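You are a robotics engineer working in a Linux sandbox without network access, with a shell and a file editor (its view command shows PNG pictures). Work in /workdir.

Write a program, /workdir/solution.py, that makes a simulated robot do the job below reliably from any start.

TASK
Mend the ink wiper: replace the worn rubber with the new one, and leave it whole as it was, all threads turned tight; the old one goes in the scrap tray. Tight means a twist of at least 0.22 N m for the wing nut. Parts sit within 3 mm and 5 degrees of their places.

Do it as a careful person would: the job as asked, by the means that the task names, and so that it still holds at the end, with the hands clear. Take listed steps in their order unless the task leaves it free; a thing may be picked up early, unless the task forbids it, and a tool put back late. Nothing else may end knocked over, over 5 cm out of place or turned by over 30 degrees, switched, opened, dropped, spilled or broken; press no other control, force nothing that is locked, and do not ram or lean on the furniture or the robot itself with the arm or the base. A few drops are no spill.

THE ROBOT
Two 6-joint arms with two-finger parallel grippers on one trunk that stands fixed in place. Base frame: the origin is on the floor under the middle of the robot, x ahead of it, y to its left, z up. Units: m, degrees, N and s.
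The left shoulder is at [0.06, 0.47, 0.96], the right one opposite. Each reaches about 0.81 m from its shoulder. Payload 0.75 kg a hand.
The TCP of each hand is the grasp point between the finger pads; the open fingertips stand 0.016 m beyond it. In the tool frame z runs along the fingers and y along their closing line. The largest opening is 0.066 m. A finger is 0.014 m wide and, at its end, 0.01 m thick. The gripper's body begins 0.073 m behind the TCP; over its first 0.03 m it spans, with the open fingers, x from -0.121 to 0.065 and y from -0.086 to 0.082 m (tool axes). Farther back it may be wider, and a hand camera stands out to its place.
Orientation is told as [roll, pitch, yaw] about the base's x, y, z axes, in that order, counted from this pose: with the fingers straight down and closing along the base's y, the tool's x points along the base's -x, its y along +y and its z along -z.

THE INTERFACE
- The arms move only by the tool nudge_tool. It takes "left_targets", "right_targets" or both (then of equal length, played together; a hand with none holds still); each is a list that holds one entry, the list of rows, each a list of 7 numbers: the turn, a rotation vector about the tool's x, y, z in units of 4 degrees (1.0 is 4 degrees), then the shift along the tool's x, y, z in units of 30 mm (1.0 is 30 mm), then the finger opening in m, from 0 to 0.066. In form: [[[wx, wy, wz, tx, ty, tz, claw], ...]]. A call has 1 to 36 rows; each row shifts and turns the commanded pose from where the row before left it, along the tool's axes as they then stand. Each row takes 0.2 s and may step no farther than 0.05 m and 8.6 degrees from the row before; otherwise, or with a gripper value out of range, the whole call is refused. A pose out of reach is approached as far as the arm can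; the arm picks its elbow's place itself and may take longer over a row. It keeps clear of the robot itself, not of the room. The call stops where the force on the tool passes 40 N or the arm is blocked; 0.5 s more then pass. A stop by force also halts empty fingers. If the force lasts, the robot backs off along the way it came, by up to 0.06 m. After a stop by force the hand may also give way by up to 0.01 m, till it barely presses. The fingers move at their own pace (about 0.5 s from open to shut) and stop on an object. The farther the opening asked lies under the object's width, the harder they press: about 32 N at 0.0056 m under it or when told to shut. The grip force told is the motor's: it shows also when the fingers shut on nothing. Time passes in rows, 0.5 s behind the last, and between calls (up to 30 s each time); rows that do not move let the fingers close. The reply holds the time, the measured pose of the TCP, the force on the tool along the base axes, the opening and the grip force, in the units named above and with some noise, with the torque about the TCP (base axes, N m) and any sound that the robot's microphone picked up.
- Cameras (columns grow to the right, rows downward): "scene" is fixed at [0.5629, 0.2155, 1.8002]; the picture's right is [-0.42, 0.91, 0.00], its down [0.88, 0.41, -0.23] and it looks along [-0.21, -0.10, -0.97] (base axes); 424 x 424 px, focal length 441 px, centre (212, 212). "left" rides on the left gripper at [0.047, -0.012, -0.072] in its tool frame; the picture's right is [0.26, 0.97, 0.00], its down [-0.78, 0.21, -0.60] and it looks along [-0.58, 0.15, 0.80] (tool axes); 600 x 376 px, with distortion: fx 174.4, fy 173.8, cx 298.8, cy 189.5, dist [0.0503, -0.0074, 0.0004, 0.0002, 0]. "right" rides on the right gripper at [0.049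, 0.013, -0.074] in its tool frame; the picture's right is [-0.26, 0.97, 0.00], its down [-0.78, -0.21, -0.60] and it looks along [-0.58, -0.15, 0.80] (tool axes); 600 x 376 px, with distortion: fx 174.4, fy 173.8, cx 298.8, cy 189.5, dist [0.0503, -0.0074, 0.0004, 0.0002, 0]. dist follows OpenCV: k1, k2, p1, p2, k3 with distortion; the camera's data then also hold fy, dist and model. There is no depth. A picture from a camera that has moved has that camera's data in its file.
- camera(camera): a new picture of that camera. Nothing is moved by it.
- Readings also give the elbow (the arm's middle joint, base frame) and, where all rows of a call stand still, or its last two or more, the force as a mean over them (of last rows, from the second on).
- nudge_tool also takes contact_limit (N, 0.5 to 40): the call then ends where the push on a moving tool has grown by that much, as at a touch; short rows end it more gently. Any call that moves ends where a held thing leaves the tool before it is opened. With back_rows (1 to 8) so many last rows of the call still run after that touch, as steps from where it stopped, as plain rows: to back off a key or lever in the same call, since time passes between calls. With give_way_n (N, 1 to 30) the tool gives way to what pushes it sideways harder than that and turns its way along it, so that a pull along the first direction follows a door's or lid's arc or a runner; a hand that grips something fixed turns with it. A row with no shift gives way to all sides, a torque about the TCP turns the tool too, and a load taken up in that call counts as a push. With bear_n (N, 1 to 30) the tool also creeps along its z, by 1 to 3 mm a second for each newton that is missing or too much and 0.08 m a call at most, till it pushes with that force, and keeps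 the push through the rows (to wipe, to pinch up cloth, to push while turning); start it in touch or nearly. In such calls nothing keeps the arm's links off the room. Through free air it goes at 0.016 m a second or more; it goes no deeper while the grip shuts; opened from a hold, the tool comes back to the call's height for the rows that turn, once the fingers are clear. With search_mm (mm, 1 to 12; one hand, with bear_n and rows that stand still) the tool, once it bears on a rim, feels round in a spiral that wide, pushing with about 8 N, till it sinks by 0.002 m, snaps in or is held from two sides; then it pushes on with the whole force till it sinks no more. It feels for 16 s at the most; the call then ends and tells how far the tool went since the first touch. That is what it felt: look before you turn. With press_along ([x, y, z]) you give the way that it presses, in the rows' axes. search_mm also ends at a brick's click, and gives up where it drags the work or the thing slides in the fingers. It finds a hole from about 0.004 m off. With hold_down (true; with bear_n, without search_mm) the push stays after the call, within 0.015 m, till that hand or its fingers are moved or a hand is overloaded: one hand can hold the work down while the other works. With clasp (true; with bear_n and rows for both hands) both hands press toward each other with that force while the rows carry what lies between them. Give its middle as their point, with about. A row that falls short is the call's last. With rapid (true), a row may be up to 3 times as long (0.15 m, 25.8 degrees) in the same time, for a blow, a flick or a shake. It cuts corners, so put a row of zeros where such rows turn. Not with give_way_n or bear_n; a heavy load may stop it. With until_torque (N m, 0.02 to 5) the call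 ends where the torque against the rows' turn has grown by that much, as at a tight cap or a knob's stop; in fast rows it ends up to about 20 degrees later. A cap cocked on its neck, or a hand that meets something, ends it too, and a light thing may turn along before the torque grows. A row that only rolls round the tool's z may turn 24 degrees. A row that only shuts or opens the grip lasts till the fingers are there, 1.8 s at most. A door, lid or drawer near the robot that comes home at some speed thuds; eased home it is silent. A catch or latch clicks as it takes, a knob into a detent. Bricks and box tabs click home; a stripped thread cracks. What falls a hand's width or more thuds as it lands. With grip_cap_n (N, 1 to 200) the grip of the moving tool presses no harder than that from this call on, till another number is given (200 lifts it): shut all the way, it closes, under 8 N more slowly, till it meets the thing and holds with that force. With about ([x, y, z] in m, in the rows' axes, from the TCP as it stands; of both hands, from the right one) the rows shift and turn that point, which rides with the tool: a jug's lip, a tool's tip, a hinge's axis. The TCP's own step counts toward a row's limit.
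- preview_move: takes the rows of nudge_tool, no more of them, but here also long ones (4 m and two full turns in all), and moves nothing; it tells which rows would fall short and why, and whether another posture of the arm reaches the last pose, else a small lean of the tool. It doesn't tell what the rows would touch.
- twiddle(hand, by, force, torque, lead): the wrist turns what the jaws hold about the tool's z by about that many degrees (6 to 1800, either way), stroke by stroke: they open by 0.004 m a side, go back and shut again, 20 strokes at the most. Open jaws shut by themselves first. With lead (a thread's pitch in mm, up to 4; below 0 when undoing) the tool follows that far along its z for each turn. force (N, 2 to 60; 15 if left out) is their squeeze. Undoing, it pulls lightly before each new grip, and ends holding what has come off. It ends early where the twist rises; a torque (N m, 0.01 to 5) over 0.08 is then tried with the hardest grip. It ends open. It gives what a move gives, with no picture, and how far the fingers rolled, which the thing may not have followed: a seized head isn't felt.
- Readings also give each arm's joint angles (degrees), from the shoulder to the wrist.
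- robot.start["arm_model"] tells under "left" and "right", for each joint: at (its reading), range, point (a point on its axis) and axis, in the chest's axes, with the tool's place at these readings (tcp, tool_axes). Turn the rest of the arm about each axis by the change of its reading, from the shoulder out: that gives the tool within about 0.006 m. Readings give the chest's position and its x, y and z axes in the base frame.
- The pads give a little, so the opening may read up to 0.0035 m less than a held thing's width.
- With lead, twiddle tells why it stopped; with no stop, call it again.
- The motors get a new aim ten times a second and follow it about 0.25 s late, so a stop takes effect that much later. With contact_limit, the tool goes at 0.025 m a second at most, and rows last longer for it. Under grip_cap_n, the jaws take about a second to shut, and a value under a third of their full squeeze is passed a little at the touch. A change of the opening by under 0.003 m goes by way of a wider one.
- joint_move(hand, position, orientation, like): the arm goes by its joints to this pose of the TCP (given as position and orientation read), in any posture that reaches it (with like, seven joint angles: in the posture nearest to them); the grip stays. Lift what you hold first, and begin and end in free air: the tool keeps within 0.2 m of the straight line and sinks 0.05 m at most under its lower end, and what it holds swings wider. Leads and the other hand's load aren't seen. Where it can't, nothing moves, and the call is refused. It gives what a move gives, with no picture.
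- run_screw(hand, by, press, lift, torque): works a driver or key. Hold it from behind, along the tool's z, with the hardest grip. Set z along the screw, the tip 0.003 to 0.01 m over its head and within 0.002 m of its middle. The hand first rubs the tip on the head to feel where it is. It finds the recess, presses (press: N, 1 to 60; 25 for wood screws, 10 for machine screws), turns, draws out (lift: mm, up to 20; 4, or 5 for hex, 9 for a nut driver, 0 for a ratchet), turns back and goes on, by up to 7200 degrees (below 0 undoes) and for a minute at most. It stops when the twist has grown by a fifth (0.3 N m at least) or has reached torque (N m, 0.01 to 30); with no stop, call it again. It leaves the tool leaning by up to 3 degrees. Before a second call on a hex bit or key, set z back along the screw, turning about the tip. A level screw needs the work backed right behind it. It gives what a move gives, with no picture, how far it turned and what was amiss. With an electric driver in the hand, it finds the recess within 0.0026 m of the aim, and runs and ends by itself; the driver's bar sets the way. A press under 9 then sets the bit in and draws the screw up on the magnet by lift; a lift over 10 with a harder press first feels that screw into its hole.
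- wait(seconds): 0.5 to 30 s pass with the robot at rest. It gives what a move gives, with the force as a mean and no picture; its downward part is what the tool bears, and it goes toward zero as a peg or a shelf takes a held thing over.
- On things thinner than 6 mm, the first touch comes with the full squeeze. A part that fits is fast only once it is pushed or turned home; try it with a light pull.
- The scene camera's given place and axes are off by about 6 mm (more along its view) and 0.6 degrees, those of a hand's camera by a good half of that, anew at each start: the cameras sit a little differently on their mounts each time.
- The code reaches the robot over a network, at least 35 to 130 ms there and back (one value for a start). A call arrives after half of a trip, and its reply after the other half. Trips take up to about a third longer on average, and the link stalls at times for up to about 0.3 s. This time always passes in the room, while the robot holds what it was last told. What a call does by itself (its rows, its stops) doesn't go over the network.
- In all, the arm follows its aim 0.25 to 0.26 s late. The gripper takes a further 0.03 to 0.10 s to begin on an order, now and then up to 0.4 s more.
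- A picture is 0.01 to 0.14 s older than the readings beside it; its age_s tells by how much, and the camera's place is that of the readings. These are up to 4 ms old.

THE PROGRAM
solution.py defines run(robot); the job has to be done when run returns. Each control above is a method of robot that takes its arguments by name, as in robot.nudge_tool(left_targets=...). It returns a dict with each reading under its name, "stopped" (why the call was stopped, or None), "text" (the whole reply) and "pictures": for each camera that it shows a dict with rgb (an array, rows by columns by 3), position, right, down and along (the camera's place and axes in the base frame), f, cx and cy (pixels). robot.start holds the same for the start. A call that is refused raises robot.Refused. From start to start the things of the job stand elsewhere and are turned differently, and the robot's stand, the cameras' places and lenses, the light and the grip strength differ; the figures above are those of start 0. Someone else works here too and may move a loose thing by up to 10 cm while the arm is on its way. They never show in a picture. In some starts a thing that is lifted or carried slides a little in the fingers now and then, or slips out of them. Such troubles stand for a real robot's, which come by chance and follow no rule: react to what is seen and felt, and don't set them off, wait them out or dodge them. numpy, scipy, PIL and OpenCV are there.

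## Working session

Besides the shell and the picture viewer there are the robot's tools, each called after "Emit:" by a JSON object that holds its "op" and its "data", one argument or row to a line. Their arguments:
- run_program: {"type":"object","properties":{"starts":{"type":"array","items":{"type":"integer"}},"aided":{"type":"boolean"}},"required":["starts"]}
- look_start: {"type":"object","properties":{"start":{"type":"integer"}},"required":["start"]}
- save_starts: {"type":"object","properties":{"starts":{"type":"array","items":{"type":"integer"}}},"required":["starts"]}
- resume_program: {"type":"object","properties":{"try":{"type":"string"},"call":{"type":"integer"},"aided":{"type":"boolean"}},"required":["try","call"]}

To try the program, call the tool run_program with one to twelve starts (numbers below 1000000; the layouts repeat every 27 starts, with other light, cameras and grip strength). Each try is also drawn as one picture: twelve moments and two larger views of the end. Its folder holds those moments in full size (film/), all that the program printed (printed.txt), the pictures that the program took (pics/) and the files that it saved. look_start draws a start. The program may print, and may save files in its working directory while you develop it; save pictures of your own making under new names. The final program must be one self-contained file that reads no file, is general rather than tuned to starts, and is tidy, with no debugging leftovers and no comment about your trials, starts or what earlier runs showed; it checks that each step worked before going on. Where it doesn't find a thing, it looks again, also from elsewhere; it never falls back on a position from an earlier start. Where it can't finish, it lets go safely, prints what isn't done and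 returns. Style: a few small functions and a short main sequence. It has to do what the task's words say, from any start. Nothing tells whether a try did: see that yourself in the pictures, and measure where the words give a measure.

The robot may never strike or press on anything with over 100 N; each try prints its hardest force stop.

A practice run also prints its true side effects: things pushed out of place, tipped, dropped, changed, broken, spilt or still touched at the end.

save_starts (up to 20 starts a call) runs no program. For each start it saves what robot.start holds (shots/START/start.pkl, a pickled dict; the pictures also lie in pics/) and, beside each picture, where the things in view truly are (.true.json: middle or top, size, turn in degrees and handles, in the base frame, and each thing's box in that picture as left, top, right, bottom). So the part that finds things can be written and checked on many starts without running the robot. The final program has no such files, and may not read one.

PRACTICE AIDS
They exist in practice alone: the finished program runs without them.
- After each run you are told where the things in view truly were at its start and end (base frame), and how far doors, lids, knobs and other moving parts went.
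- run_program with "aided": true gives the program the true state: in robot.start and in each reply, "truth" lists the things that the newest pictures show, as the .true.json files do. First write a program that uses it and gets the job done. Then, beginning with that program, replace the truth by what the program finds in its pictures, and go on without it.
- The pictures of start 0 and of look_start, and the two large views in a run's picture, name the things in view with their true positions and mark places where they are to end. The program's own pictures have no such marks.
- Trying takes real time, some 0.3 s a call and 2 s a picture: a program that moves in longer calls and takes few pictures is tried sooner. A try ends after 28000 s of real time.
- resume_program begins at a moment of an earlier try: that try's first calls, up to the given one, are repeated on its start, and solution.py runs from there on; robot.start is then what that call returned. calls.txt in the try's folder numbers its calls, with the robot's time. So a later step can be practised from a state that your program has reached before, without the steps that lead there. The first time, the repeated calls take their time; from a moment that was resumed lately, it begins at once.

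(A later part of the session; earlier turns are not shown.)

```bash
cd /workdir/dev; cat p7_nuts.py p8_main.py
```

```text
# ---------------------------------------------------------------- the wing nuts


class Threads(Hands):
    """The hands' work on the wing nuts."""

    def size_up(self, arm, nut, doubt, leeway):
        """See how a nut on its stud points and how high it stands; within the doubt, the counted height holds."""
        view, bench = self.inspect(arm, nut, leeway), self.bench
        fit = fit_nut(view, bench.place(nut), 0, 90, bench.bodies(nut), free=(2, 5))
        if fit.share < .3:
            nut.pose, nut.mounted = flat(fit.pose, BENCH), False
            raise Trouble('a wing nut is not on its stud')
        seat = inv(bench.wiper.pose) @ fit.pose
        height = np.clip(nut.seat[2, 3], seat[2, 3] - doubt, seat[2, 3] + doubt)
        nut.seat = flat(seat, max(height, SEATED))

    def over_nut(self, arm, nut, sense, across=0):
        """The tool's pose on a nut's wings that leaves the most roll in this sense; +1 undoes."""
        poses = [self.bench.place(nut) @ turn('z', across) @ grip.pose for grip, in NUT_GRIPS[:2]]
        return min((p for p in poses if abs(arm.roll_for(p)) < ROLL - 3), key=lambda p: sense * arm.roll_for(p))

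    def poise(self, arm, nut, sense, across=0):
        """Bring the open fingers upright to just over a nut on its stud."""
        target = shift(z=.024) @ self.over_nut(arm, nut, sense, across)
        arm.travel(arm.toward(target, target[2, 3]), AROUND, target[2, 3])
        self.size_up(arm, nut, .002, FAIR)
        arm.centre(self.over_nut(arm, nut, sense, across))

    def approach(self, nut, sense, across=0):
        """Find a nut on its stud and poise the better arm over it."""
        self.examine(nut)
        arm = min(self.arms, key=lambda a: nut_effort(a, self.bench.place(nut)))
        if np.isinf(nut_effort(arm, self.bench.place(nut))):
            raise NoWay('a wing nut is out of reach')
        self.retire(arm)
        target = shift(z=.045) @ arm.rolled(self.over_nut(arm, nut, sense), 0)
        arm.travel(arm.toward(target, target[2, 3]), AROUND, target[2, 3])
        self.size_up(arm, nut, .002, FAIR)
        self.poise(arm, nut, sense, across)
        return arm

    def stroke(self, arm, nut, sense, look, **options):
        """Grip a nut by its wing tips and give it up to half a turn; tell whether the torque limit ended that."""
        arm.face(self.over_nut(arm, nut, sense), AROUND)
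        if look:
            self.size_up(arm, nut, .001, SURE)
            target = self.over_nut(arm, nut, sense)
            if slant(arm.pose, target) > 3 or not near(arm.pose, target, .01, 20):
                arm.creep(shift(z=.02) @ arm.pose, .004)
                self.poise(arm, nut, sense)
        if arm.alight(self.over_nut(arm, nut, sense), .0008):
            raise Trouble('the fingers met something over a wing nut')
        self.close_on(arm, nut, WINGS)
        return self.wind(arm, nut, np.clip(arm.roll + 180 * sense, -160, 160), **options)

    def wind(self, arm, nut, end, **options):
        """Roll the held nut on its thread, pressing the wiper down, and keep count of its height."""
        start = arm.roll
        arm.press(10 if nut.seat[2, 3] < FREE - .002 else 5)
        stopped = arm.spin(end, 0, **options)
        nut.seat = shift(z=PITCH * (arm.roll - start) / 360) @ nut.seat @ turn('z', arm.roll - start)
        arm.hold = inv(arm.pose) @ self.bench.place(nut)
        return stopped

    def comes_off(self, arm, nut):
        """Try whether the held nut lifts off its stud; if the wiper comes along, set it down again."""
        arm.press(0)
        start, wiper = arm.pose, self.bench.wiper
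        for rise in (.007, .015):
            arm.creep(shift(z=rise) @ start)
            nut.pose, nut.mounted = arm.pose @ arm.hold, False
            seen, share, _ = self.bench.locate(arm.look(), wiper, self.others(arm, wiper), UNSURE)
            if share < wiper.fair or ((seen - wiper.pose) @ nut.seat)[2, 3] > .003:
                nut.mounted = True
                arm.creep(start)
                return False
        return True

    def unscrew(self, nut):
        """Turn a nut till it comes off in the fingers."""
        arm = self.approach(nut, 1)
        for count in range(30):
            self.stroke(arm, nut, 1, count % 3 == 1 or nut.seat[2, 3] > FREE - .0012)
            if (nut.seat[2, 3] > FREE - .0003 or count > 15) and self.comes_off(arm, nut):
                return self.regard(arm, arm.look())
            arm.grip(AROUND)
        raise Trouble('a wing nut does not come off')

    def perch(self, arm, stud):
        """Set the held nut on its stud, and tell whether it rests there; that also shows how high it is held."""
        wiper = self.bench.wiper
        self.hover(arm, shift(z=.035) @ stud, FAIR)
        self.hover(arm, shift(z=.012) @ stud)
        for _ in range(4):
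            self.hover(arm, shift(z=.005) @ stud)
            touched = arm.creep(arm.aim(wiper.pose @ stud @ shift(z=-.006)), .002)
            error = BENCH + STUD_TOP - (arm.pose @ arm.hold)[2, 3]
            if not touched or abs(error) > .005:
                return False
            arm.hold = arm.hold @ shift(z=error)
            self.regard(arm, self.inspect(arm, wiper, SURE))
            if np.abs((inv(wiper.pose @ stud) @ arm.pose @ arm.hold)[:2, 3]).max() < .001:
                break
        return True

    def start_nut(self, arm):
        """Give the held nut a first long turn on its stud and pull at it; unless it holds, lay it down for a new grip."""
        nut, wiper = arm.held, self.bench.wiper
        stud = shift(nut.seat[0, 3], 0, FREE)
        tools = (inv(wiper.pose) @ arm.rolled(wiper.pose @ stud @ inv(arm.hold), roll) for roll in (150, 110, 70))
        tool = next(t for t in tools if t[0, 0] * np.sign(stud[0, 3]) > -.8)  # its camera sees the wiper's end
        stud = stud @ turn('z', heading(tool @ arm.hold))
        if self.perch(arm, stud):
            nut.seat, nut.mounted = stud, True
            self.wind(arm, nut, -160, pace=12)
            if not self.comes_off(arm, nut):
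                return self.let_go(arm)
        arm.creep(shift(z=.008) @ arm.pose)
        nut.pose = arm.pose @ arm.hold
        self.lay(arm, next_leg(self.bench, self.arms, nut, True).goal)

    def run_down(self, nut):
        """Turn a nut down its stud till it meets the bar."""
        arm, stopped = self.approach(nut, -1), False
        for count in range(24):
            low = SEATED + (.0035 if stopped else .002)
            late = nut.seat[2, 3] < SEATED + .0017
            stopped = self.stroke(arm, nut, -1, count % 2 == 0, pace=7 if late else 22, until_torque=.12)
            arm.grip(AROUND)
            if stopped and nut.seat[2, 3] < low:
                return arm.creep(shift(z=.016) @ arm.pose, .004)
            if count > 5 and nut.seat[2, 3] > FREE - .0016:
                break
        raise Trouble('a wing nut does not run down its thread')

    def tighten(self, nut):
        """Grip a nut across its wings, lean on its hub, and turn till the wrist's give shows ample torque."""
        nut.seat = flat(nut.seat, SEATED)
        arm = self.approach(nut, -1, 90)
        target = self.over_nut(arm, nut, -1, 90)
        arm.grip(.01)
        arm.creep(target, .002)
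        self.close_on(arm, nut, .005)
        arm.press(17)
        for _ in range(30):
            arm.send([arm.command - np.radians([0, 0, 0, 0, 0, 2])])
            if arm.roll - np.degrees(arm.command[5]) > 2.4:
                break
        else:
            raise Trouble('a wing nut does not get tight')
        arm.spin(np.degrees(arm.command[5]) - 8, 0, pace=3)
        self.let_go(arm)
# ---------------------------------------------------------------- the repair


class Job(Threads):
    """The steps of the repair; each may be begun again after a mishap."""

    def bring(self, part, done, park=False):
        """Move a part toward its end, or with park out of the way, leg by leg till it is seen to be done."""
        for _ in range(9):
            if not self.holds(part):
                arm = self.examine(part)
                if done():
                    return
                if part.boxes is NUT and part.mounted:
                    self.unscrew(part)
                elif leans(self.bench, self.arms, part):
                    self.topple(arm, part)
                else:
                    leg = next_leg(self.bench, self.arms, part, park)
                    self.take(leg.arm, part, leg.grip)
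            if self.holds(part):
                leg = next_leg(self.bench, self.arms, part, park)
                if leg.last and part is not self.bench.worn:
                    (self.start_nut if part.boxes is NUT else self.seat)(leg.arm)
                else:
                    self.lay(leg.arm, leg.goal)
        raise Trouble(f'the {part.name} does not get to its place')

    def put_by(self, part):
        self.bring(part, lambda: self.bench.apart(part, .02 if part is self.bench.new else .004), park=True)

    def throw_out(self, part):
        if not self.holder:
            self.examine(self.bench.tray)
        self.bring(part, self.bench.scrapped)

    def remove(self, part):
        """Throw a part out; while other parts are in the way of that, put it by."""
        try:
            self.throw_out(part)
        except NoWay:
            self.put_by(part)

    def fit(self, part):
        self.bring(part, lambda: part.mounted)

    def fasten(self, nut):
        if nut.mounted and nut.seat[2, 3] > SEATED + .002:
            self.unscrew(nut)
        if not nut.mounted:
            self.fit(nut)
        self.run_down(nut)
        self.tighten(nut)

    def make_room(self, part, rank):
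        """Lay aside another loose part: of those near this one or near the middle of the bench, the one of this rank."""
        bench, places = self.bench, (self.bench.place(part), shift(self.bench.edge + .07, 0, BENCH))
        loose = [p for p in (bench.new, bench.bar, *bench.nuts) if not p.mounted and p is not part]
        if loose:
            other = sorted(loose, key=lambda p: min(gap(p.pose, place) for place in places))[rank % len(loose)]
            old = other.pose
            self.bring(other, lambda: gap(other.pose, old) > .05, park=True)

    def free_hands(self):
        """After a mishap, open the fingers unless they still carry something, and raise them."""
        for arm in self.arms:
            if arm.held and not arm.held.mounted:
                arm.held.pose = flat(arm.pose @ arm.hold, BENCH)
            if not arm.held or arm.held.mounted or arm.width < .015:
                arm.grip(arm.opening or min(max(arm.width + SLACK, .02), OPEN))
            if arm.pose[2, 3] < CRUISE - .01:
                arm.creep(shift(z=.024) @ arm.pose, .004)
                arm.go(arm.toward(arm.pose, max(CRUISE, arm.pose[2, 3])), pace=.015)

    def set_down(self):
        """Lay down what a hand still carries."""
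        if arm := self.holder:
            part = arm.held
            self.lay(arm, part.pose if part.seat is None else next_leg(self.bench, self.arms, part, True).goal)

    def lower(self):
        """As a last resort, let what a hand still carries down where it is."""
        if arm := self.holder:
            arm.creep(shift(z=BENCH + TIP - arm.pose[2, 3]) @ arm.pose)
            self.let_go(arm)

    def persist(self, step, part, cost=None):
        """Do a step on a part after a fresh look and with the wiper at hand; after a mishap, begin it again."""
        blocked = 0
        for attempt in range(10):
            try:
                if attempt:
                    self.free_hands()
                    if attempt % 2 == 0 or not self.holds(part):
                        self.set_down()
                self.survey()
                if blocked and not self.holder:
                    self.make_room(part, blocked - 1)
                if cost and not self.holder:
                    self.shift_wiper(cost)
                step(part)
                for arm in self.arms:
                    arm.snags.clear()
                return
            except (Trouble, self.robot.Refused) as trouble:
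                print('Beginning again:', trouble)
                blocked = blocked + 1 if isinstance(trouble, NoWay) else 0
                for arm in self.arms:
                    arm.snags.append(arm.pose)
        raise Trouble(f'the work on the {part.name} keeps failing')

    def withdraw(self):
        """Let go of everything and take the hands away."""
        for action in (self.free_hands, self.set_down, self.lower, self.free_hands, self.retire):
            try:
                action()
            except (Trouble, self.robot.Refused) as trouble:
                print('While withdrawing:', trouble)


def run(robot):
    job = Job(robot)
    bench, arms = job.bench, job.arms
    steps = [*((job.put_by, nut) for nut in bench.nuts), (job.put_by, bench.bar), (job.remove, bench.worn),
             (job.fit, bench.new), (job.fit, bench.bar), *((job.fasten, nut) for nut in bench.nuts),
             (job.throw_out, bench.worn)]
    try:
        job.persist(job.true_up, bench.wiper)
        home = bench.wiper.pose
        if not bench.apart(bench.new, .02):
            job.persist(job.put_by, bench.new)
        while steps:
            parts = list(dict.fromkeys(part for _, part in steps[:-1]))
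            job.persist(*steps[0], parts and (lambda poses: station_cost(bench, arms, parts, poses)))
            steps.pop(0)
        job.persist(job.examine, bench.wiper, lambda poses: np.array([200 * gap(p, home) + angle(p, home) / 4 for p in poses]))
        print('The wiper is mended.')
    except (Trouble, robot.Refused) as trouble:
        print(f'Stopped: {trouble}. Not done:', ', '.join(f'{step.__name__} {part.name}' for step, part in steps))
    job.withdraw()
```

```bash
cd /workdir/dev; cat p4_bench.py p5_plan.py
```

```text
# ---------------------------------------------------------------- grips

Grip = namedtuple('Grip', 'pose width cost')  # the pose is the tool's, in the frame of what it holds
WINGS, AROUND = .0335, .046  # across a nut's wing tips, and the opening that passes round them
SLACK = .012  # how much wider than a thing the fingers open round it


def strip_grip(box, along, lean, flip, cant, rise, steepest):
    """A grip across a strip: so far toward the camera's side, leaning that way, and canted sideways."""
    height = .0008 + rise + .005 * abs(np.sin(np.radians(lean))) - extent(box, cant)[1] / 2
    pose = shift(*np.add(*box[:2]) / 2) @ turn('xz', (cant, flip)) @ shift(-along, 0, height) @ turn('y', -lean)
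    cost = 20 * abs(along - .01) + abs(lean) / 25 + 3.5 * abs(cant) / steepest + 550 * rise
    return Grip(pose @ DOWN @ shift(-.003, 0, -TIP), extent(box, 0)[0], cost)


def strip_grips(box, places=(.01, -.005, .025, -.02, .04, -.035, .055, -.05), steepest=35):
    """The grips on a strip, the two plain ones first; each with its canted forms."""
    forms = list(product(sorted(range(-steepest, steepest + 1, 7), key=abs), (0, .003)))
    return [[strip_grip(box, *basic, *form, steepest) for form in forms]
            for basic in product(places, (0, 10, 20, 28, -12), (0, 180))]


NUT_GRIPS = [[Grip(shift(z=.015) @ turn('z', flip) @ turn('y', -lean) @ shift(z=.007) @ DOWN, WINGS, lean / 25)]
             for lean in (0, 14, 28) for flip in (90, -90)]
HANDLE_GRIPS = sum(strip_grips(HANDLE[3]._replace(low=(-.09, .031, BED + .001)), (.01, -.005), 14), [])
CLAMPED_GRIPS = sum(strip_grips(placed(BAR, z=BED + THICK)[0], (.01, -.005), 14), [])
PUSH = -.018, .05  # from how far behind a strip's upper edge to how far past it the shut fingers push
PUSH_GRIPS = [Grip(shift(along, 0, -depth) @ turn('z', a) @ DOWN @ shift(z=-TIP), -SLACK, 20 * abs(along) + .02 / depth)
              for along, depth, a in product((0, .025, -.025), (.012, .009, .006, .004), range(0, 360, 90))]


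def hand_points(opening):
    """Points on the underside of the hand, in the tool frame."""
    rows = (((-2, 8), (0, 2), 16), ((-6, 10), (0, 6), 7), ((-12, 13), (0, 14), -11),
            ((0, 11), (22, 34, 46), -13), ((18, -20), (16, 46), -24))
    finger = [(x, y, z) for xs, ys, z in rows for x in xs for y in ys]
    return np.vstack([*both_fingers(finger, opening), list(product((-.121, .065), (-.086, .086), [-.073]))])


# ---------------------------------------------------------------- the bench: what lies where, and where there is room

MAP, MAP_HALF, MAP_GRAIN = shift(.5, 0, BENCH), (.32, .6), .002
WHOLE_BENCH = .24, .5
NEAR, FAR, FARTHEST = (.025, 12), (.14, 180), (.28, 180)  # how far and by how many degrees a thing is sought


def footprint(boxes, margin=0):
    """Points all over the ground that a body covers."""
    low, high = np.min([b.low for b in boxes], 0) - margin, np.max([b.high for b in boxes], 0) + margin
    return np.array(list(product(*(np.linspace(a, b, int((b - a) / .01) + 2) for a, b in zip(low[:2], high[:2])), [0])))


def spread(poses, points):
    """The same points in each of many poses."""
    return points @ np.swapaxes(poses[..., :3, :3], -1, -2) + poses[..., None, :3, 3]


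def cells(points):
    return np.round((points[..., :2] - MAP[:2, 3] + MAP_HALF) / MAP_GRAIN).astype(np.int32)


def under(image, points):
    """What a map holds under these points."""
    column, row = np.moveaxis(np.clip(cells(points), 0, np.subtract(image.shape[::-1], 1)), -1, 0)
    return image[row, column]


def relief(bodies, margin):
    """A map of the heights of these bodies, each widened by a margin."""
    image = np.full([int(2 * h / MAP_GRAIN + 1.5) for h in MAP_HALF[::-1]], BENCH)
    tops = [apply(pose, list(product((x0 - margin, x1 + margin), (y0 - margin, y1 + margin), [z1])))
            for boxes, pose in bodies for (x0, y0, _), (x1, y1, z1), *_ in boxes]
    for top in sorted(tops, key=lambda corners: corners[:, 2].max()):
        cv2.fillConvexPoly(image, cv2.convexHull(cells(top)), top[:, 2].max())
    return image


class Part:
    """A thing on the bench; one with a seat belongs there on the handle."""

    def __init__(self, name, boxes, weight=0, seat=None, mounted=False):
        self.name, self.boxes, self.weight, self.seat, self.mounted = name, boxes, weight, seat, mounted
        self.grips = [] if seat is None else NUT_GRIPS if boxes is NUT else strip_grips(boxes[0])
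        self.leeway = FAIR if seat is None else UNSURE
        # The share at which a fit will do, and that at which it leaves no doubt.
        self.fair, self.plain = (.5, .7) if seat is None else (.35, .62) if boxes is NUT else (.5, .88)
        self.pose, self.lost = None, not mounted and boxes is not BOARD


class Bench:
    """All that is known of the things on the bench."""

    def __init__(self):
        self.wiper = Part('wiper', HANDLE, 4)
        self.worn = Part('worn rubber', WORN, .8, shift(z=BED), True)
        self.new = Part('new rubber', NEW, .8, shift(z=BED))
        self.bar = Part('clamp bar', BAR, 1, shift(z=BED + THICK), True)
        self.nuts = [Part('wing nut', NUT, 0, shift(x, 0, SEATED), True) for x in (-STUD, STUD)]
        self.tray, self.board = Part('scrap tray', TRAY), Part('spares board', BOARD)
        self.parts = [self.wiper, self.tray, self.new, self.board, self.worn, self.bar, *self.nuts]
        self.clutter, self.edge = None, None

    def shape(self, part, *but):
        """A thing's boxes; the wiper's are those of the handle with all that is on it."""
        on_it = [p for p in self.parts if p.mounted and part is self.wiper and p not in but]
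        return part.boxes + [box for p in on_it for box in placed(p.boxes, *p.seat[:3, 3])]

    def place(self, part):
        return self.wiper.pose @ part.seat if part.mounted else part.pose

    def bodies(self, *but):
        return [(self.shape(p, *but), p.pose) for p in self.parts if not (p.pose is None or p.mounted or p in but)]

    def seek(self, view, part, reach, swing, grain=.002, height=None):
        """Where a thing shows best in a picture, near its last known pose if it has one; and how well."""
        plane = shift(.45, 0, BENCH + .012 * (part is self.new))
        if part.pose is not None:
            plane = flat(part.pose, height or part.pose[2, 3])
        pose, match = search(view, self.shape(part), plane, reach, swing if part is self.wiper else min(swing, 92), grain)
        return right_way_round(view, pose) if part.boxes is NEW else pose, match

    def update(self, view, parts):
        """Bring these things' poses up to date from a wide picture; return those that it does not show."""
        missing = []
        for part in parts:
            still = 0 if part.pose is None else self.seek(view, part, .016, 4)[1]
            if still < .6:
                pose, match = self.seek(view, part, WHOLE_BENCH if part.pose is None else .2, 180, .004)
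                if match > max(still + .2, .35):
                    part.pose, part.lost = pose, False
                    part.pose = self.seek(view, part, .008, 4)[0]
                elif still < .3:
                    missing.append(part)
        return missing

    def find_board(self, view):
        """The board shows only by its ridges, which may be hidden; it is likeliest to lie under the new rubber."""
        found = []
        for plane, reach, likely in ((shift(*self.new.pose[:2, 3], BENCH), .13, .15), (MAP, WHOLE_BENCH, 0)):
            pose, match = search(view, BOARD, search(view, BOARD, plane, reach, 92, .004)[0], .008, 4)
            found.append((match + likely, pose))
        return max(found, key=lambda pair: pair[0])[1]

    def refit(self, view, part, pose, others, leeway):
        """Refine a guess at a thing's pose; a fit that would lie inside other things counts for nothing."""
        if part.boxes is NUT:
            return fit_nut(view, pose, .004, 20, others)
        fit = fit_edges(view, self.shape(part), pose, others, leeway)
        base = apply(fit.pose, footprint(part.boxes))
        sunk = part.seat is not None and np.mean(under(relief(others, 0), base) > base[:, 2] + .011) > .35
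        return Fit(pose, 0, 0) if sunk else fit

    def fits(self, view, part, others, leeway, reach, swing, height):
        """The ways in which a thing may lie at one height and within one range of where it was."""
        if part.boxes is NUT and height > BENCH + .015:  # elsewhere on the wiper, stains would pass for a nut
            return [fit_nut(view, flat(self.wiper.pose @ part.seat, height + .005), .01, 90, others)]
        if part.boxes is NUT:
            return [fit_nut(view, flat(part.pose, height), reach, 90, others)]
        found = self.seek(view, part, reach, swing, min(reach / 70 + .0016, .004), height)[0]
        guesses = [part.pose, found]
        if part.seat is not None:
            if (level := self.refit(view, part, found, others, LYING)).share > .9:
                return [level]
            guesses += [found @ turn('x', 16), found @ turn('x', -16)]
            guesses += leaning(view, part.boxes, found) if height == BENCH + .018 else []
        return [self.refit(view, part, guess, others, leeway) for guess in guesses]

    def locate(self, view, part, others, leeway, ranges=(NEAR,)):
        """The best fit of a thing in a near picture; it is sought in ever wider ranges till one leaves no doubt."""
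        best, least = Fit(part.pose, 0, 0), 20 if leeway is SURE else 40
        heights = [BENCH] if part.seat is None else [part.pose[2, 3], BENCH, BENCH + .008, BENCH + .018, BENCH + .027]
        for (reach, swing), height in product(ranges, heights):
            fits = self.fits(view, part, others, leeway, reach, swing, height)
            best = max([best, *(fit for fit in fits if fit.count > least)], key=lambda fit: fit.share * fit.count)
            if best.share > part.plain:
                break
        return best

    def relate(self, view, part):
        """Find the wiper or the tray afresh if a loose part lies by it, and see whether that part is on its seat."""
        for base in (self.wiper, self.tray):
            if gap(base.pose, part.pose) < .11:
                seen, share, _ = self.locate(view, base, self.bodies(base), FAIR)
                if share > base.fair:
                    base.pose = flat(seen, BENCH)
                    part.pose = base.pose @ inv(seen) @ part.pose
        seat = self.wiper.pose @ part.seat
        if part.boxes is not NUT:
            part.mounted = near(part.pose, seat, .003, 5)
        elif gap(flat(part.pose, 0), flat(seat, 0)) < .007:
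            part.mounted, part.seat = True, flat(part.seat, FREE)

    def chart(self, view):
        """Mark what is neither bare bench nor a known thing; the things as first found tell how near the bench comes."""
        if self.board.pose is None:
            self.board.pose = self.find_board(view)
            self.edge = min(apply(p.pose, footprint(p.boxes))[:, 0].min() for p in (self.wiper, self.tray, self.board))
        rgb, known = plan(view, MAP, MAP_HALF, MAP_GRAIN)
        level = rgb.mean(-1)
        tint = rgb / (level[..., None] + 30)
        odd = np.ptp(tint - np.median(tint[known], 0), axis=-1) > .2
        odd |= level < .6 * cv2.medianBlur(np.clip(level, 0, 255).astype(np.uint8), 41)
        self.clutter = ~known | ((cv2.blur(1. * odd, (5, 5)) > .35) & (relief(self.bodies(), .02) == BENCH))

    def apart(self, part, margin):
        """Whether a part lies off the wiper by this margin."""
        ground = relief([(self.shape(self.wiper, part), self.wiper.pose)], margin)
        return not part.mounted and under(ground, apply(part.pose, footprint(part.boxes))).max() == BENCH

    def scrapped(self):
        """Whether the worn rubber lies within the tray's walls."""
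        points = apply(inv(self.tray.pose) @ self.place(self.worn), footprint(WORN))
        return (np.abs(points) < (.117, .057, .02)).all()

    def rests(self, part, poses, margin):
        """Those of these poses at which a part lies level and clear on the bench or the board, set down there."""
        ground = relief(self.bodies(part), 0)
        ground[self.clutter | (relief(self.bodies(part, self.board), 0) > BENCH)] = np.nan
        base = spread(poses, footprint(part.boxes))[..., 0]
        poses = poses[(base.min(1) > self.edge - .01) & (base.mean(1) > self.edge + max(2 * margin, .008))]
        heights = under(ground, spread(poses, footprint(self.shape(part), margin)))
        poses[:, 2, 3] = heights[:, 0]
        return poses[(np.ptp(heights, axis=1) == 0) & (heights[:, 0] < BENCH + .01)]

    def spots(self, part, margin):
        """Free poses for a part all over the bench."""
        places = np.array([shift(x, y) for x in np.arange(self.edge, .68, .015) for y in np.arange(-.45, .55, .015)])
        middle = shift(*-footprint(part.boxes).mean(0))
        turns = range(0, 180, 45) if part.boxes is NUT else range(0, 360, 15)
        return np.vstack([self.rests(part, places @ turn('z', a) @ middle, margin) for a in turns])

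    def hindrances(self, part, margin):
        """The heights that the hand must keep over while it holds a part, with this margin round the other things."""
        nuts = [(NUT, self.wiper.pose @ nut.seat) for nut in self.nuts if margin > .005 and part is not self.wiper]
        return relief(self.bodies(part) + nuts, margin) - (.004 if margin < .01 else .001)

    def at_wiper(self, part):
        """The same for work on the wiper itself, whose shape is known closely."""
        wiper = relief([(self.shape(self.wiper, part), self.wiper.pose)], .001)
        return np.maximum(relief(self.bodies(part, self.wiper), .005) - .004, np.where(wiper > BENCH, wiper - .001, 0))
# ---------------------------------------------------------------- choosing arms, grips and places

Leg = namedtuple('Leg', 'arm grip goal last')


def holds(arms, poses, grips, heights):
    """What each hold costs, by pose and by (arm, grip); infinite where the hand cannot be."""
    table = np.full((len(poses), len(arms), len(grips)), np.inf)
    for g, grip in enumerate(grips):
        tools = np.reshape(poses, (-1, 4, 4)) @ grip.pose
        efforts = np.transpose([arm.effort(tools) for arm in arms])
        rows = np.flatnonzero(np.isfinite(efforts).any(1))
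        points = spread(tools[rows], hand_points(grip.width + SLACK))
        rows = rows[(points[..., 2] > under(heights, points)).all(1)]
        table[rows, :, g] = efforts[rows] + grip.cost / 2
    return table.reshape(len(poses), len(arms) * len(grips))


def takes(bench, arms, part):
    """For each arm with each grip, what taking a part costs, and the grip's best form; it is canted only toward level."""
    here, forms = bench.place(part), sum(part.grips, [])
    heights = bench.at_wiper(part) if part.mounted else bench.hindrances(part, .003)
    base = apply(here, footprint(part.boxes))[:, 2]
    low = (heights < max(base.mean(), BENCH) - .001) & (relief([(HANDLE, bench.wiper.pose)], .003) == BENCH)
    heights[low] = np.minimum(heights[low], base.min() - .0015)
    costs = holds(arms, [here], forms, heights).reshape(len(arms), -1)
    costs[:, [abs((here @ form.pose)[2, 1]) > abs(here[2, 1]) + .02 for form in forms]] = np.inf
    costs = costs.reshape(len(arms) * len(part.grips), -1)
    return costs.min(1), [(arm, grips[k]) for (arm, grips), k in zip(product(arms, part.grips), costs.argmin(1))]


def leans(bench, arms, part):
    """Whether a strip stands so steeply that it cannot be gripped."""
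    slope = abs(bench.place(part)[2, 1])
    return slope > .65 or (slope > .25 and np.isinf(takes(bench, arms, part)[0].min()))


def push_over(bench, arm, part):
    """The tool's poses before and after it pushes a strip's upper edge: against its lean, or to the side with more room."""
    pose, box, heights = part.pose, part.boxes[0], relief(bench.bodies(part), .003)
    top = max(apply(pose, list(product([0], (box.low[1], box.high[1]), (0, THICK)))), key=lambda corner: corner[2])
    edges, costs = [shift(*top) @ turn('z', heading(pose) + a) for a in (0, 180)], []
    for edge in edges:
        ahead = under(heights, apply(edge @ shift(y=.04), footprint(NEW))).max()
        path = holds([arm], [edge @ shift(y=y) for y in np.linspace(*PUSH, 8)], PUSH_GRIPS, heights)
        costs.append(path.mean(0) + 100 * ahead - 10 * pose[2, 2] * edge[:, 1] @ pose[:, 2])
    if np.isinf(np.min(costs)):
        raise NoWay(f'there is no way to push the {part.name} over')
    side, grip = np.unravel_index(np.argmin(costs), np.shape(costs))
    return [edges[side] @ shift(y=y) @ PUSH_GRIPS[grip].pose for y in PUSH]


def tray_goals(tray):
    """Poses at which the worn rubber may be let go in the tray, the lowest and most central first."""
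    places = sorted(product((0, .012, -.012), (0, .007, -.007), (0, 6, -6), (0, 180)), key=lambda p: np.count_nonzero(p[:3]))
    return [tray @ shift(x, y, z) @ turn('z', a + b) @ shift(*-footprint(WORN).mean(0))
            for z in (.008, .018, .028) for x, y, a, b in places]


def endings(bench, arms, part, grips):
    """Where a part is to end, and what it costs to bring it there with each arm and grip."""
    if part is bench.worn:
        goals = tray_goals(bench.tray.pose)
        return goals, holds(arms, goals, grips, bench.hindrances(part, .005)) + .02 * np.arange(len(goals))[:, None]
    goals = [bench.wiper.pose @ part.seat @ turn('z', a) for a in ((0, 90) if part.boxes is NUT else (0,))]
    costs = np.array([grip.cost for _ in arms for grip in grips])
    if part.boxes is NUT:
        costs[costs > .3] = np.inf
    return goals, holds(arms, goals, grips, bench.at_wiper(part)) + costs


def next_leg(bench, arms, part, park=False, room=.012):
    """The first leg of a part's cheapest way to its end, by free spots where the grip or the hand must change.

    With park, that leg ends on a spot out of the way. If a hand holds the part, it begins in that grip.
    """
    grips, spots = [forms[0] for forms in part.grips], bench.spots(part, room)
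    holder = next((arm for arm in arms if arm.held is part), None)
    if park:
        spots = spots[np.linalg.norm(spots[:, :2, 3] - bench.place(part)[:2, 3], axis=1) > .06]
    if holder:
        grips += [plain_grip(holder), present_grip(holder)]
        options, first = list(product(arms, grips)), np.full((len(arms), len(grips)), np.inf)
        first[arms.index(holder), -2:] = 15, 0
    else:
        first, options = takes(bench, arms, part)
    goals, ends = endings(bench, arms, part, grips)
    between = np.min([holds(arms, spots, grips, bench.hindrances(part, margin)) + cost
                      for margin, cost in ((.035, 0), (.02, .7), (.008, 2))], 0)
    detour = 2 + 2 * np.linalg.norm(spots[:, :3, 3] - bench.wiper.pose[:3, 3], axis=1) + 40 * (spots[:, 2, 3] - BENCH)
    to_go = ends.min(0)
    for _ in range(3):
        onward = (between + to_go).min(1, initial=np.inf) + detour
        to_go = np.minimum(to_go, (between + onward[:, None]).min(0, initial=np.inf))
    onward = (between + to_go).min(1, initial=np.inf) + detour
    if park:
        ends, onward = ends + np.inf, np.minimum(onward, 15 + detour) + 6 * np.maximum(.22 - np.abs(spots[:, 1, 3]), 0)
    total = np.vstack([ends, between + onward[:, None]]) + first.ravel()
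    if not np.isfinite(total.min(initial=np.inf)):
        if room > .004:
            return next_leg(bench, arms, part, park, .004)
        raise NoWay(f'there is no way to move the {part.name}')
    place, option = np.unravel_index(total.argmin(), total.shape)
    return Leg(*options[option], [*goals, *spots][place], place < len(goals))


def plain_grip(arm):
    """The uncanted grip that is most like the one that an arm has on its part."""
    pose = inv(arm.hold)
    grips = [forms[0] for forms in arm.held.grips] or HANDLE_GRIPS + CLAMPED_GRIPS
    return min(grips, key=lambda grip: gap(grip.pose, pose) + angle(grip.pose, pose) / 900)


def present_grip(arm):
    """The grip that an arm has on its part, set upright and no lower than planned; if it is canted, it costs more."""
    pose, like = inv(arm.hold), plain_grip(arm)
    cant = np.degrees(np.arctan(pose[2, 1] / pose[2, 2]))
    pose = shift(z=max(like.pose[2, 3] - pose[2, 3], 0)) @ pose @ turn('x', -cant)
    return Grip(pose, like.width, like.cost + 8 * (abs(cant) > 4.5))


def nut_effort(arm, nuts):
    """An arm's effort in turning nuts at these poses."""
    tools = shift(z=.025) @ nuts
    tools[..., :3, :3] = (turn('z', -45 * np.sign(arm.shoulder[1])) @ DOWN)[:3, :3]
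    return arm.effort(tools)


def station_cost(bench, arms, parts, wipers):
    """How hard it is to work on these parts, the first above all, at these poses of the wiper.

    Any arm may take a nut or the bar; a rubber is best taken by the arm on the side of where it goes or comes from.
    """
    costs = []
    for part in parts:
        side = {bench.worn: bench.tray, bench.new: bench.new}.get(part)
        hands = [min(arms, key=lambda arm: np.linalg.norm(arm.shoulder - side.pose[:3, 3]))] if side else arms
        if part.boxes is NUT:
            ways = [2 * nut_effort(arm, wipers @ part.seat) for arm in hands]
        else:
            ways = [arm.effort(wipers @ (part.seat @ grip.pose)) + grip.cost
                    for arm in hands for grip, *_ in part.grips if abs(grip.pose[0, 3]) < .02]
        costs.append(np.min(ways, 0))
    return costs[0] + np.minimum(costs[1:], 7).sum(0)


def wiper_leg(bench, arms, cost):
    """The short move of the wiper that is best by this cost of its pose, or None if it lies well enough."""
    wiper, steps, now = bench.wiper, np.arange(-.12, .121, .01), cost(bench.wiper.pose[None])[0]
    if now < 2.5:
        return None
    goals = np.array([shift(x, y) @ wiper.pose @ turn('z', a) for x, y, a in product(steps, steps, range(-56, 57, 8))])
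    goals = bench.rests(wiper, goals, .006)
    goals = goals[goals[:, 2, 3] == BENCH]
    grips = HANDLE_GRIPS + (CLAMPED_GRIPS if all(nut.mounted for nut in bench.nuts) else [])
    first = holds(arms, [wiper.pose], grips, bench.at_wiper(wiper))
    grips = [grips[g] for g in np.argsort(first.reshape(len(arms), -1), axis=1)[:, :12].ravel()]
    total = holds(arms, [wiper.pose], grips, bench.at_wiper(wiper))
    total = total + holds(arms, goals, grips, bench.hindrances(wiper, .005))
    loose = [(part.boxes, part.pose) for part in (bench.new, bench.bar, *bench.nuts) if not part.mounted]
    crowded = under(relief(loose, .03), spread(goals, footprint(bench.shape(wiper)))).max(1) > BENCH
    way = [10 * gap(goal, wiper.pose) + angle(goal, wiper.pose) / 90 for goal in goals]
    total = total / 2 + (cost(goals) + way + 3 * crowded)[:, None]
    if total.min(initial=np.inf) + 2 >= now:
        return None
    place, option = np.unravel_index(total.argmin(), total.shape)
    return Leg(*list(product(arms, grips))[option], goals[place], True)
```

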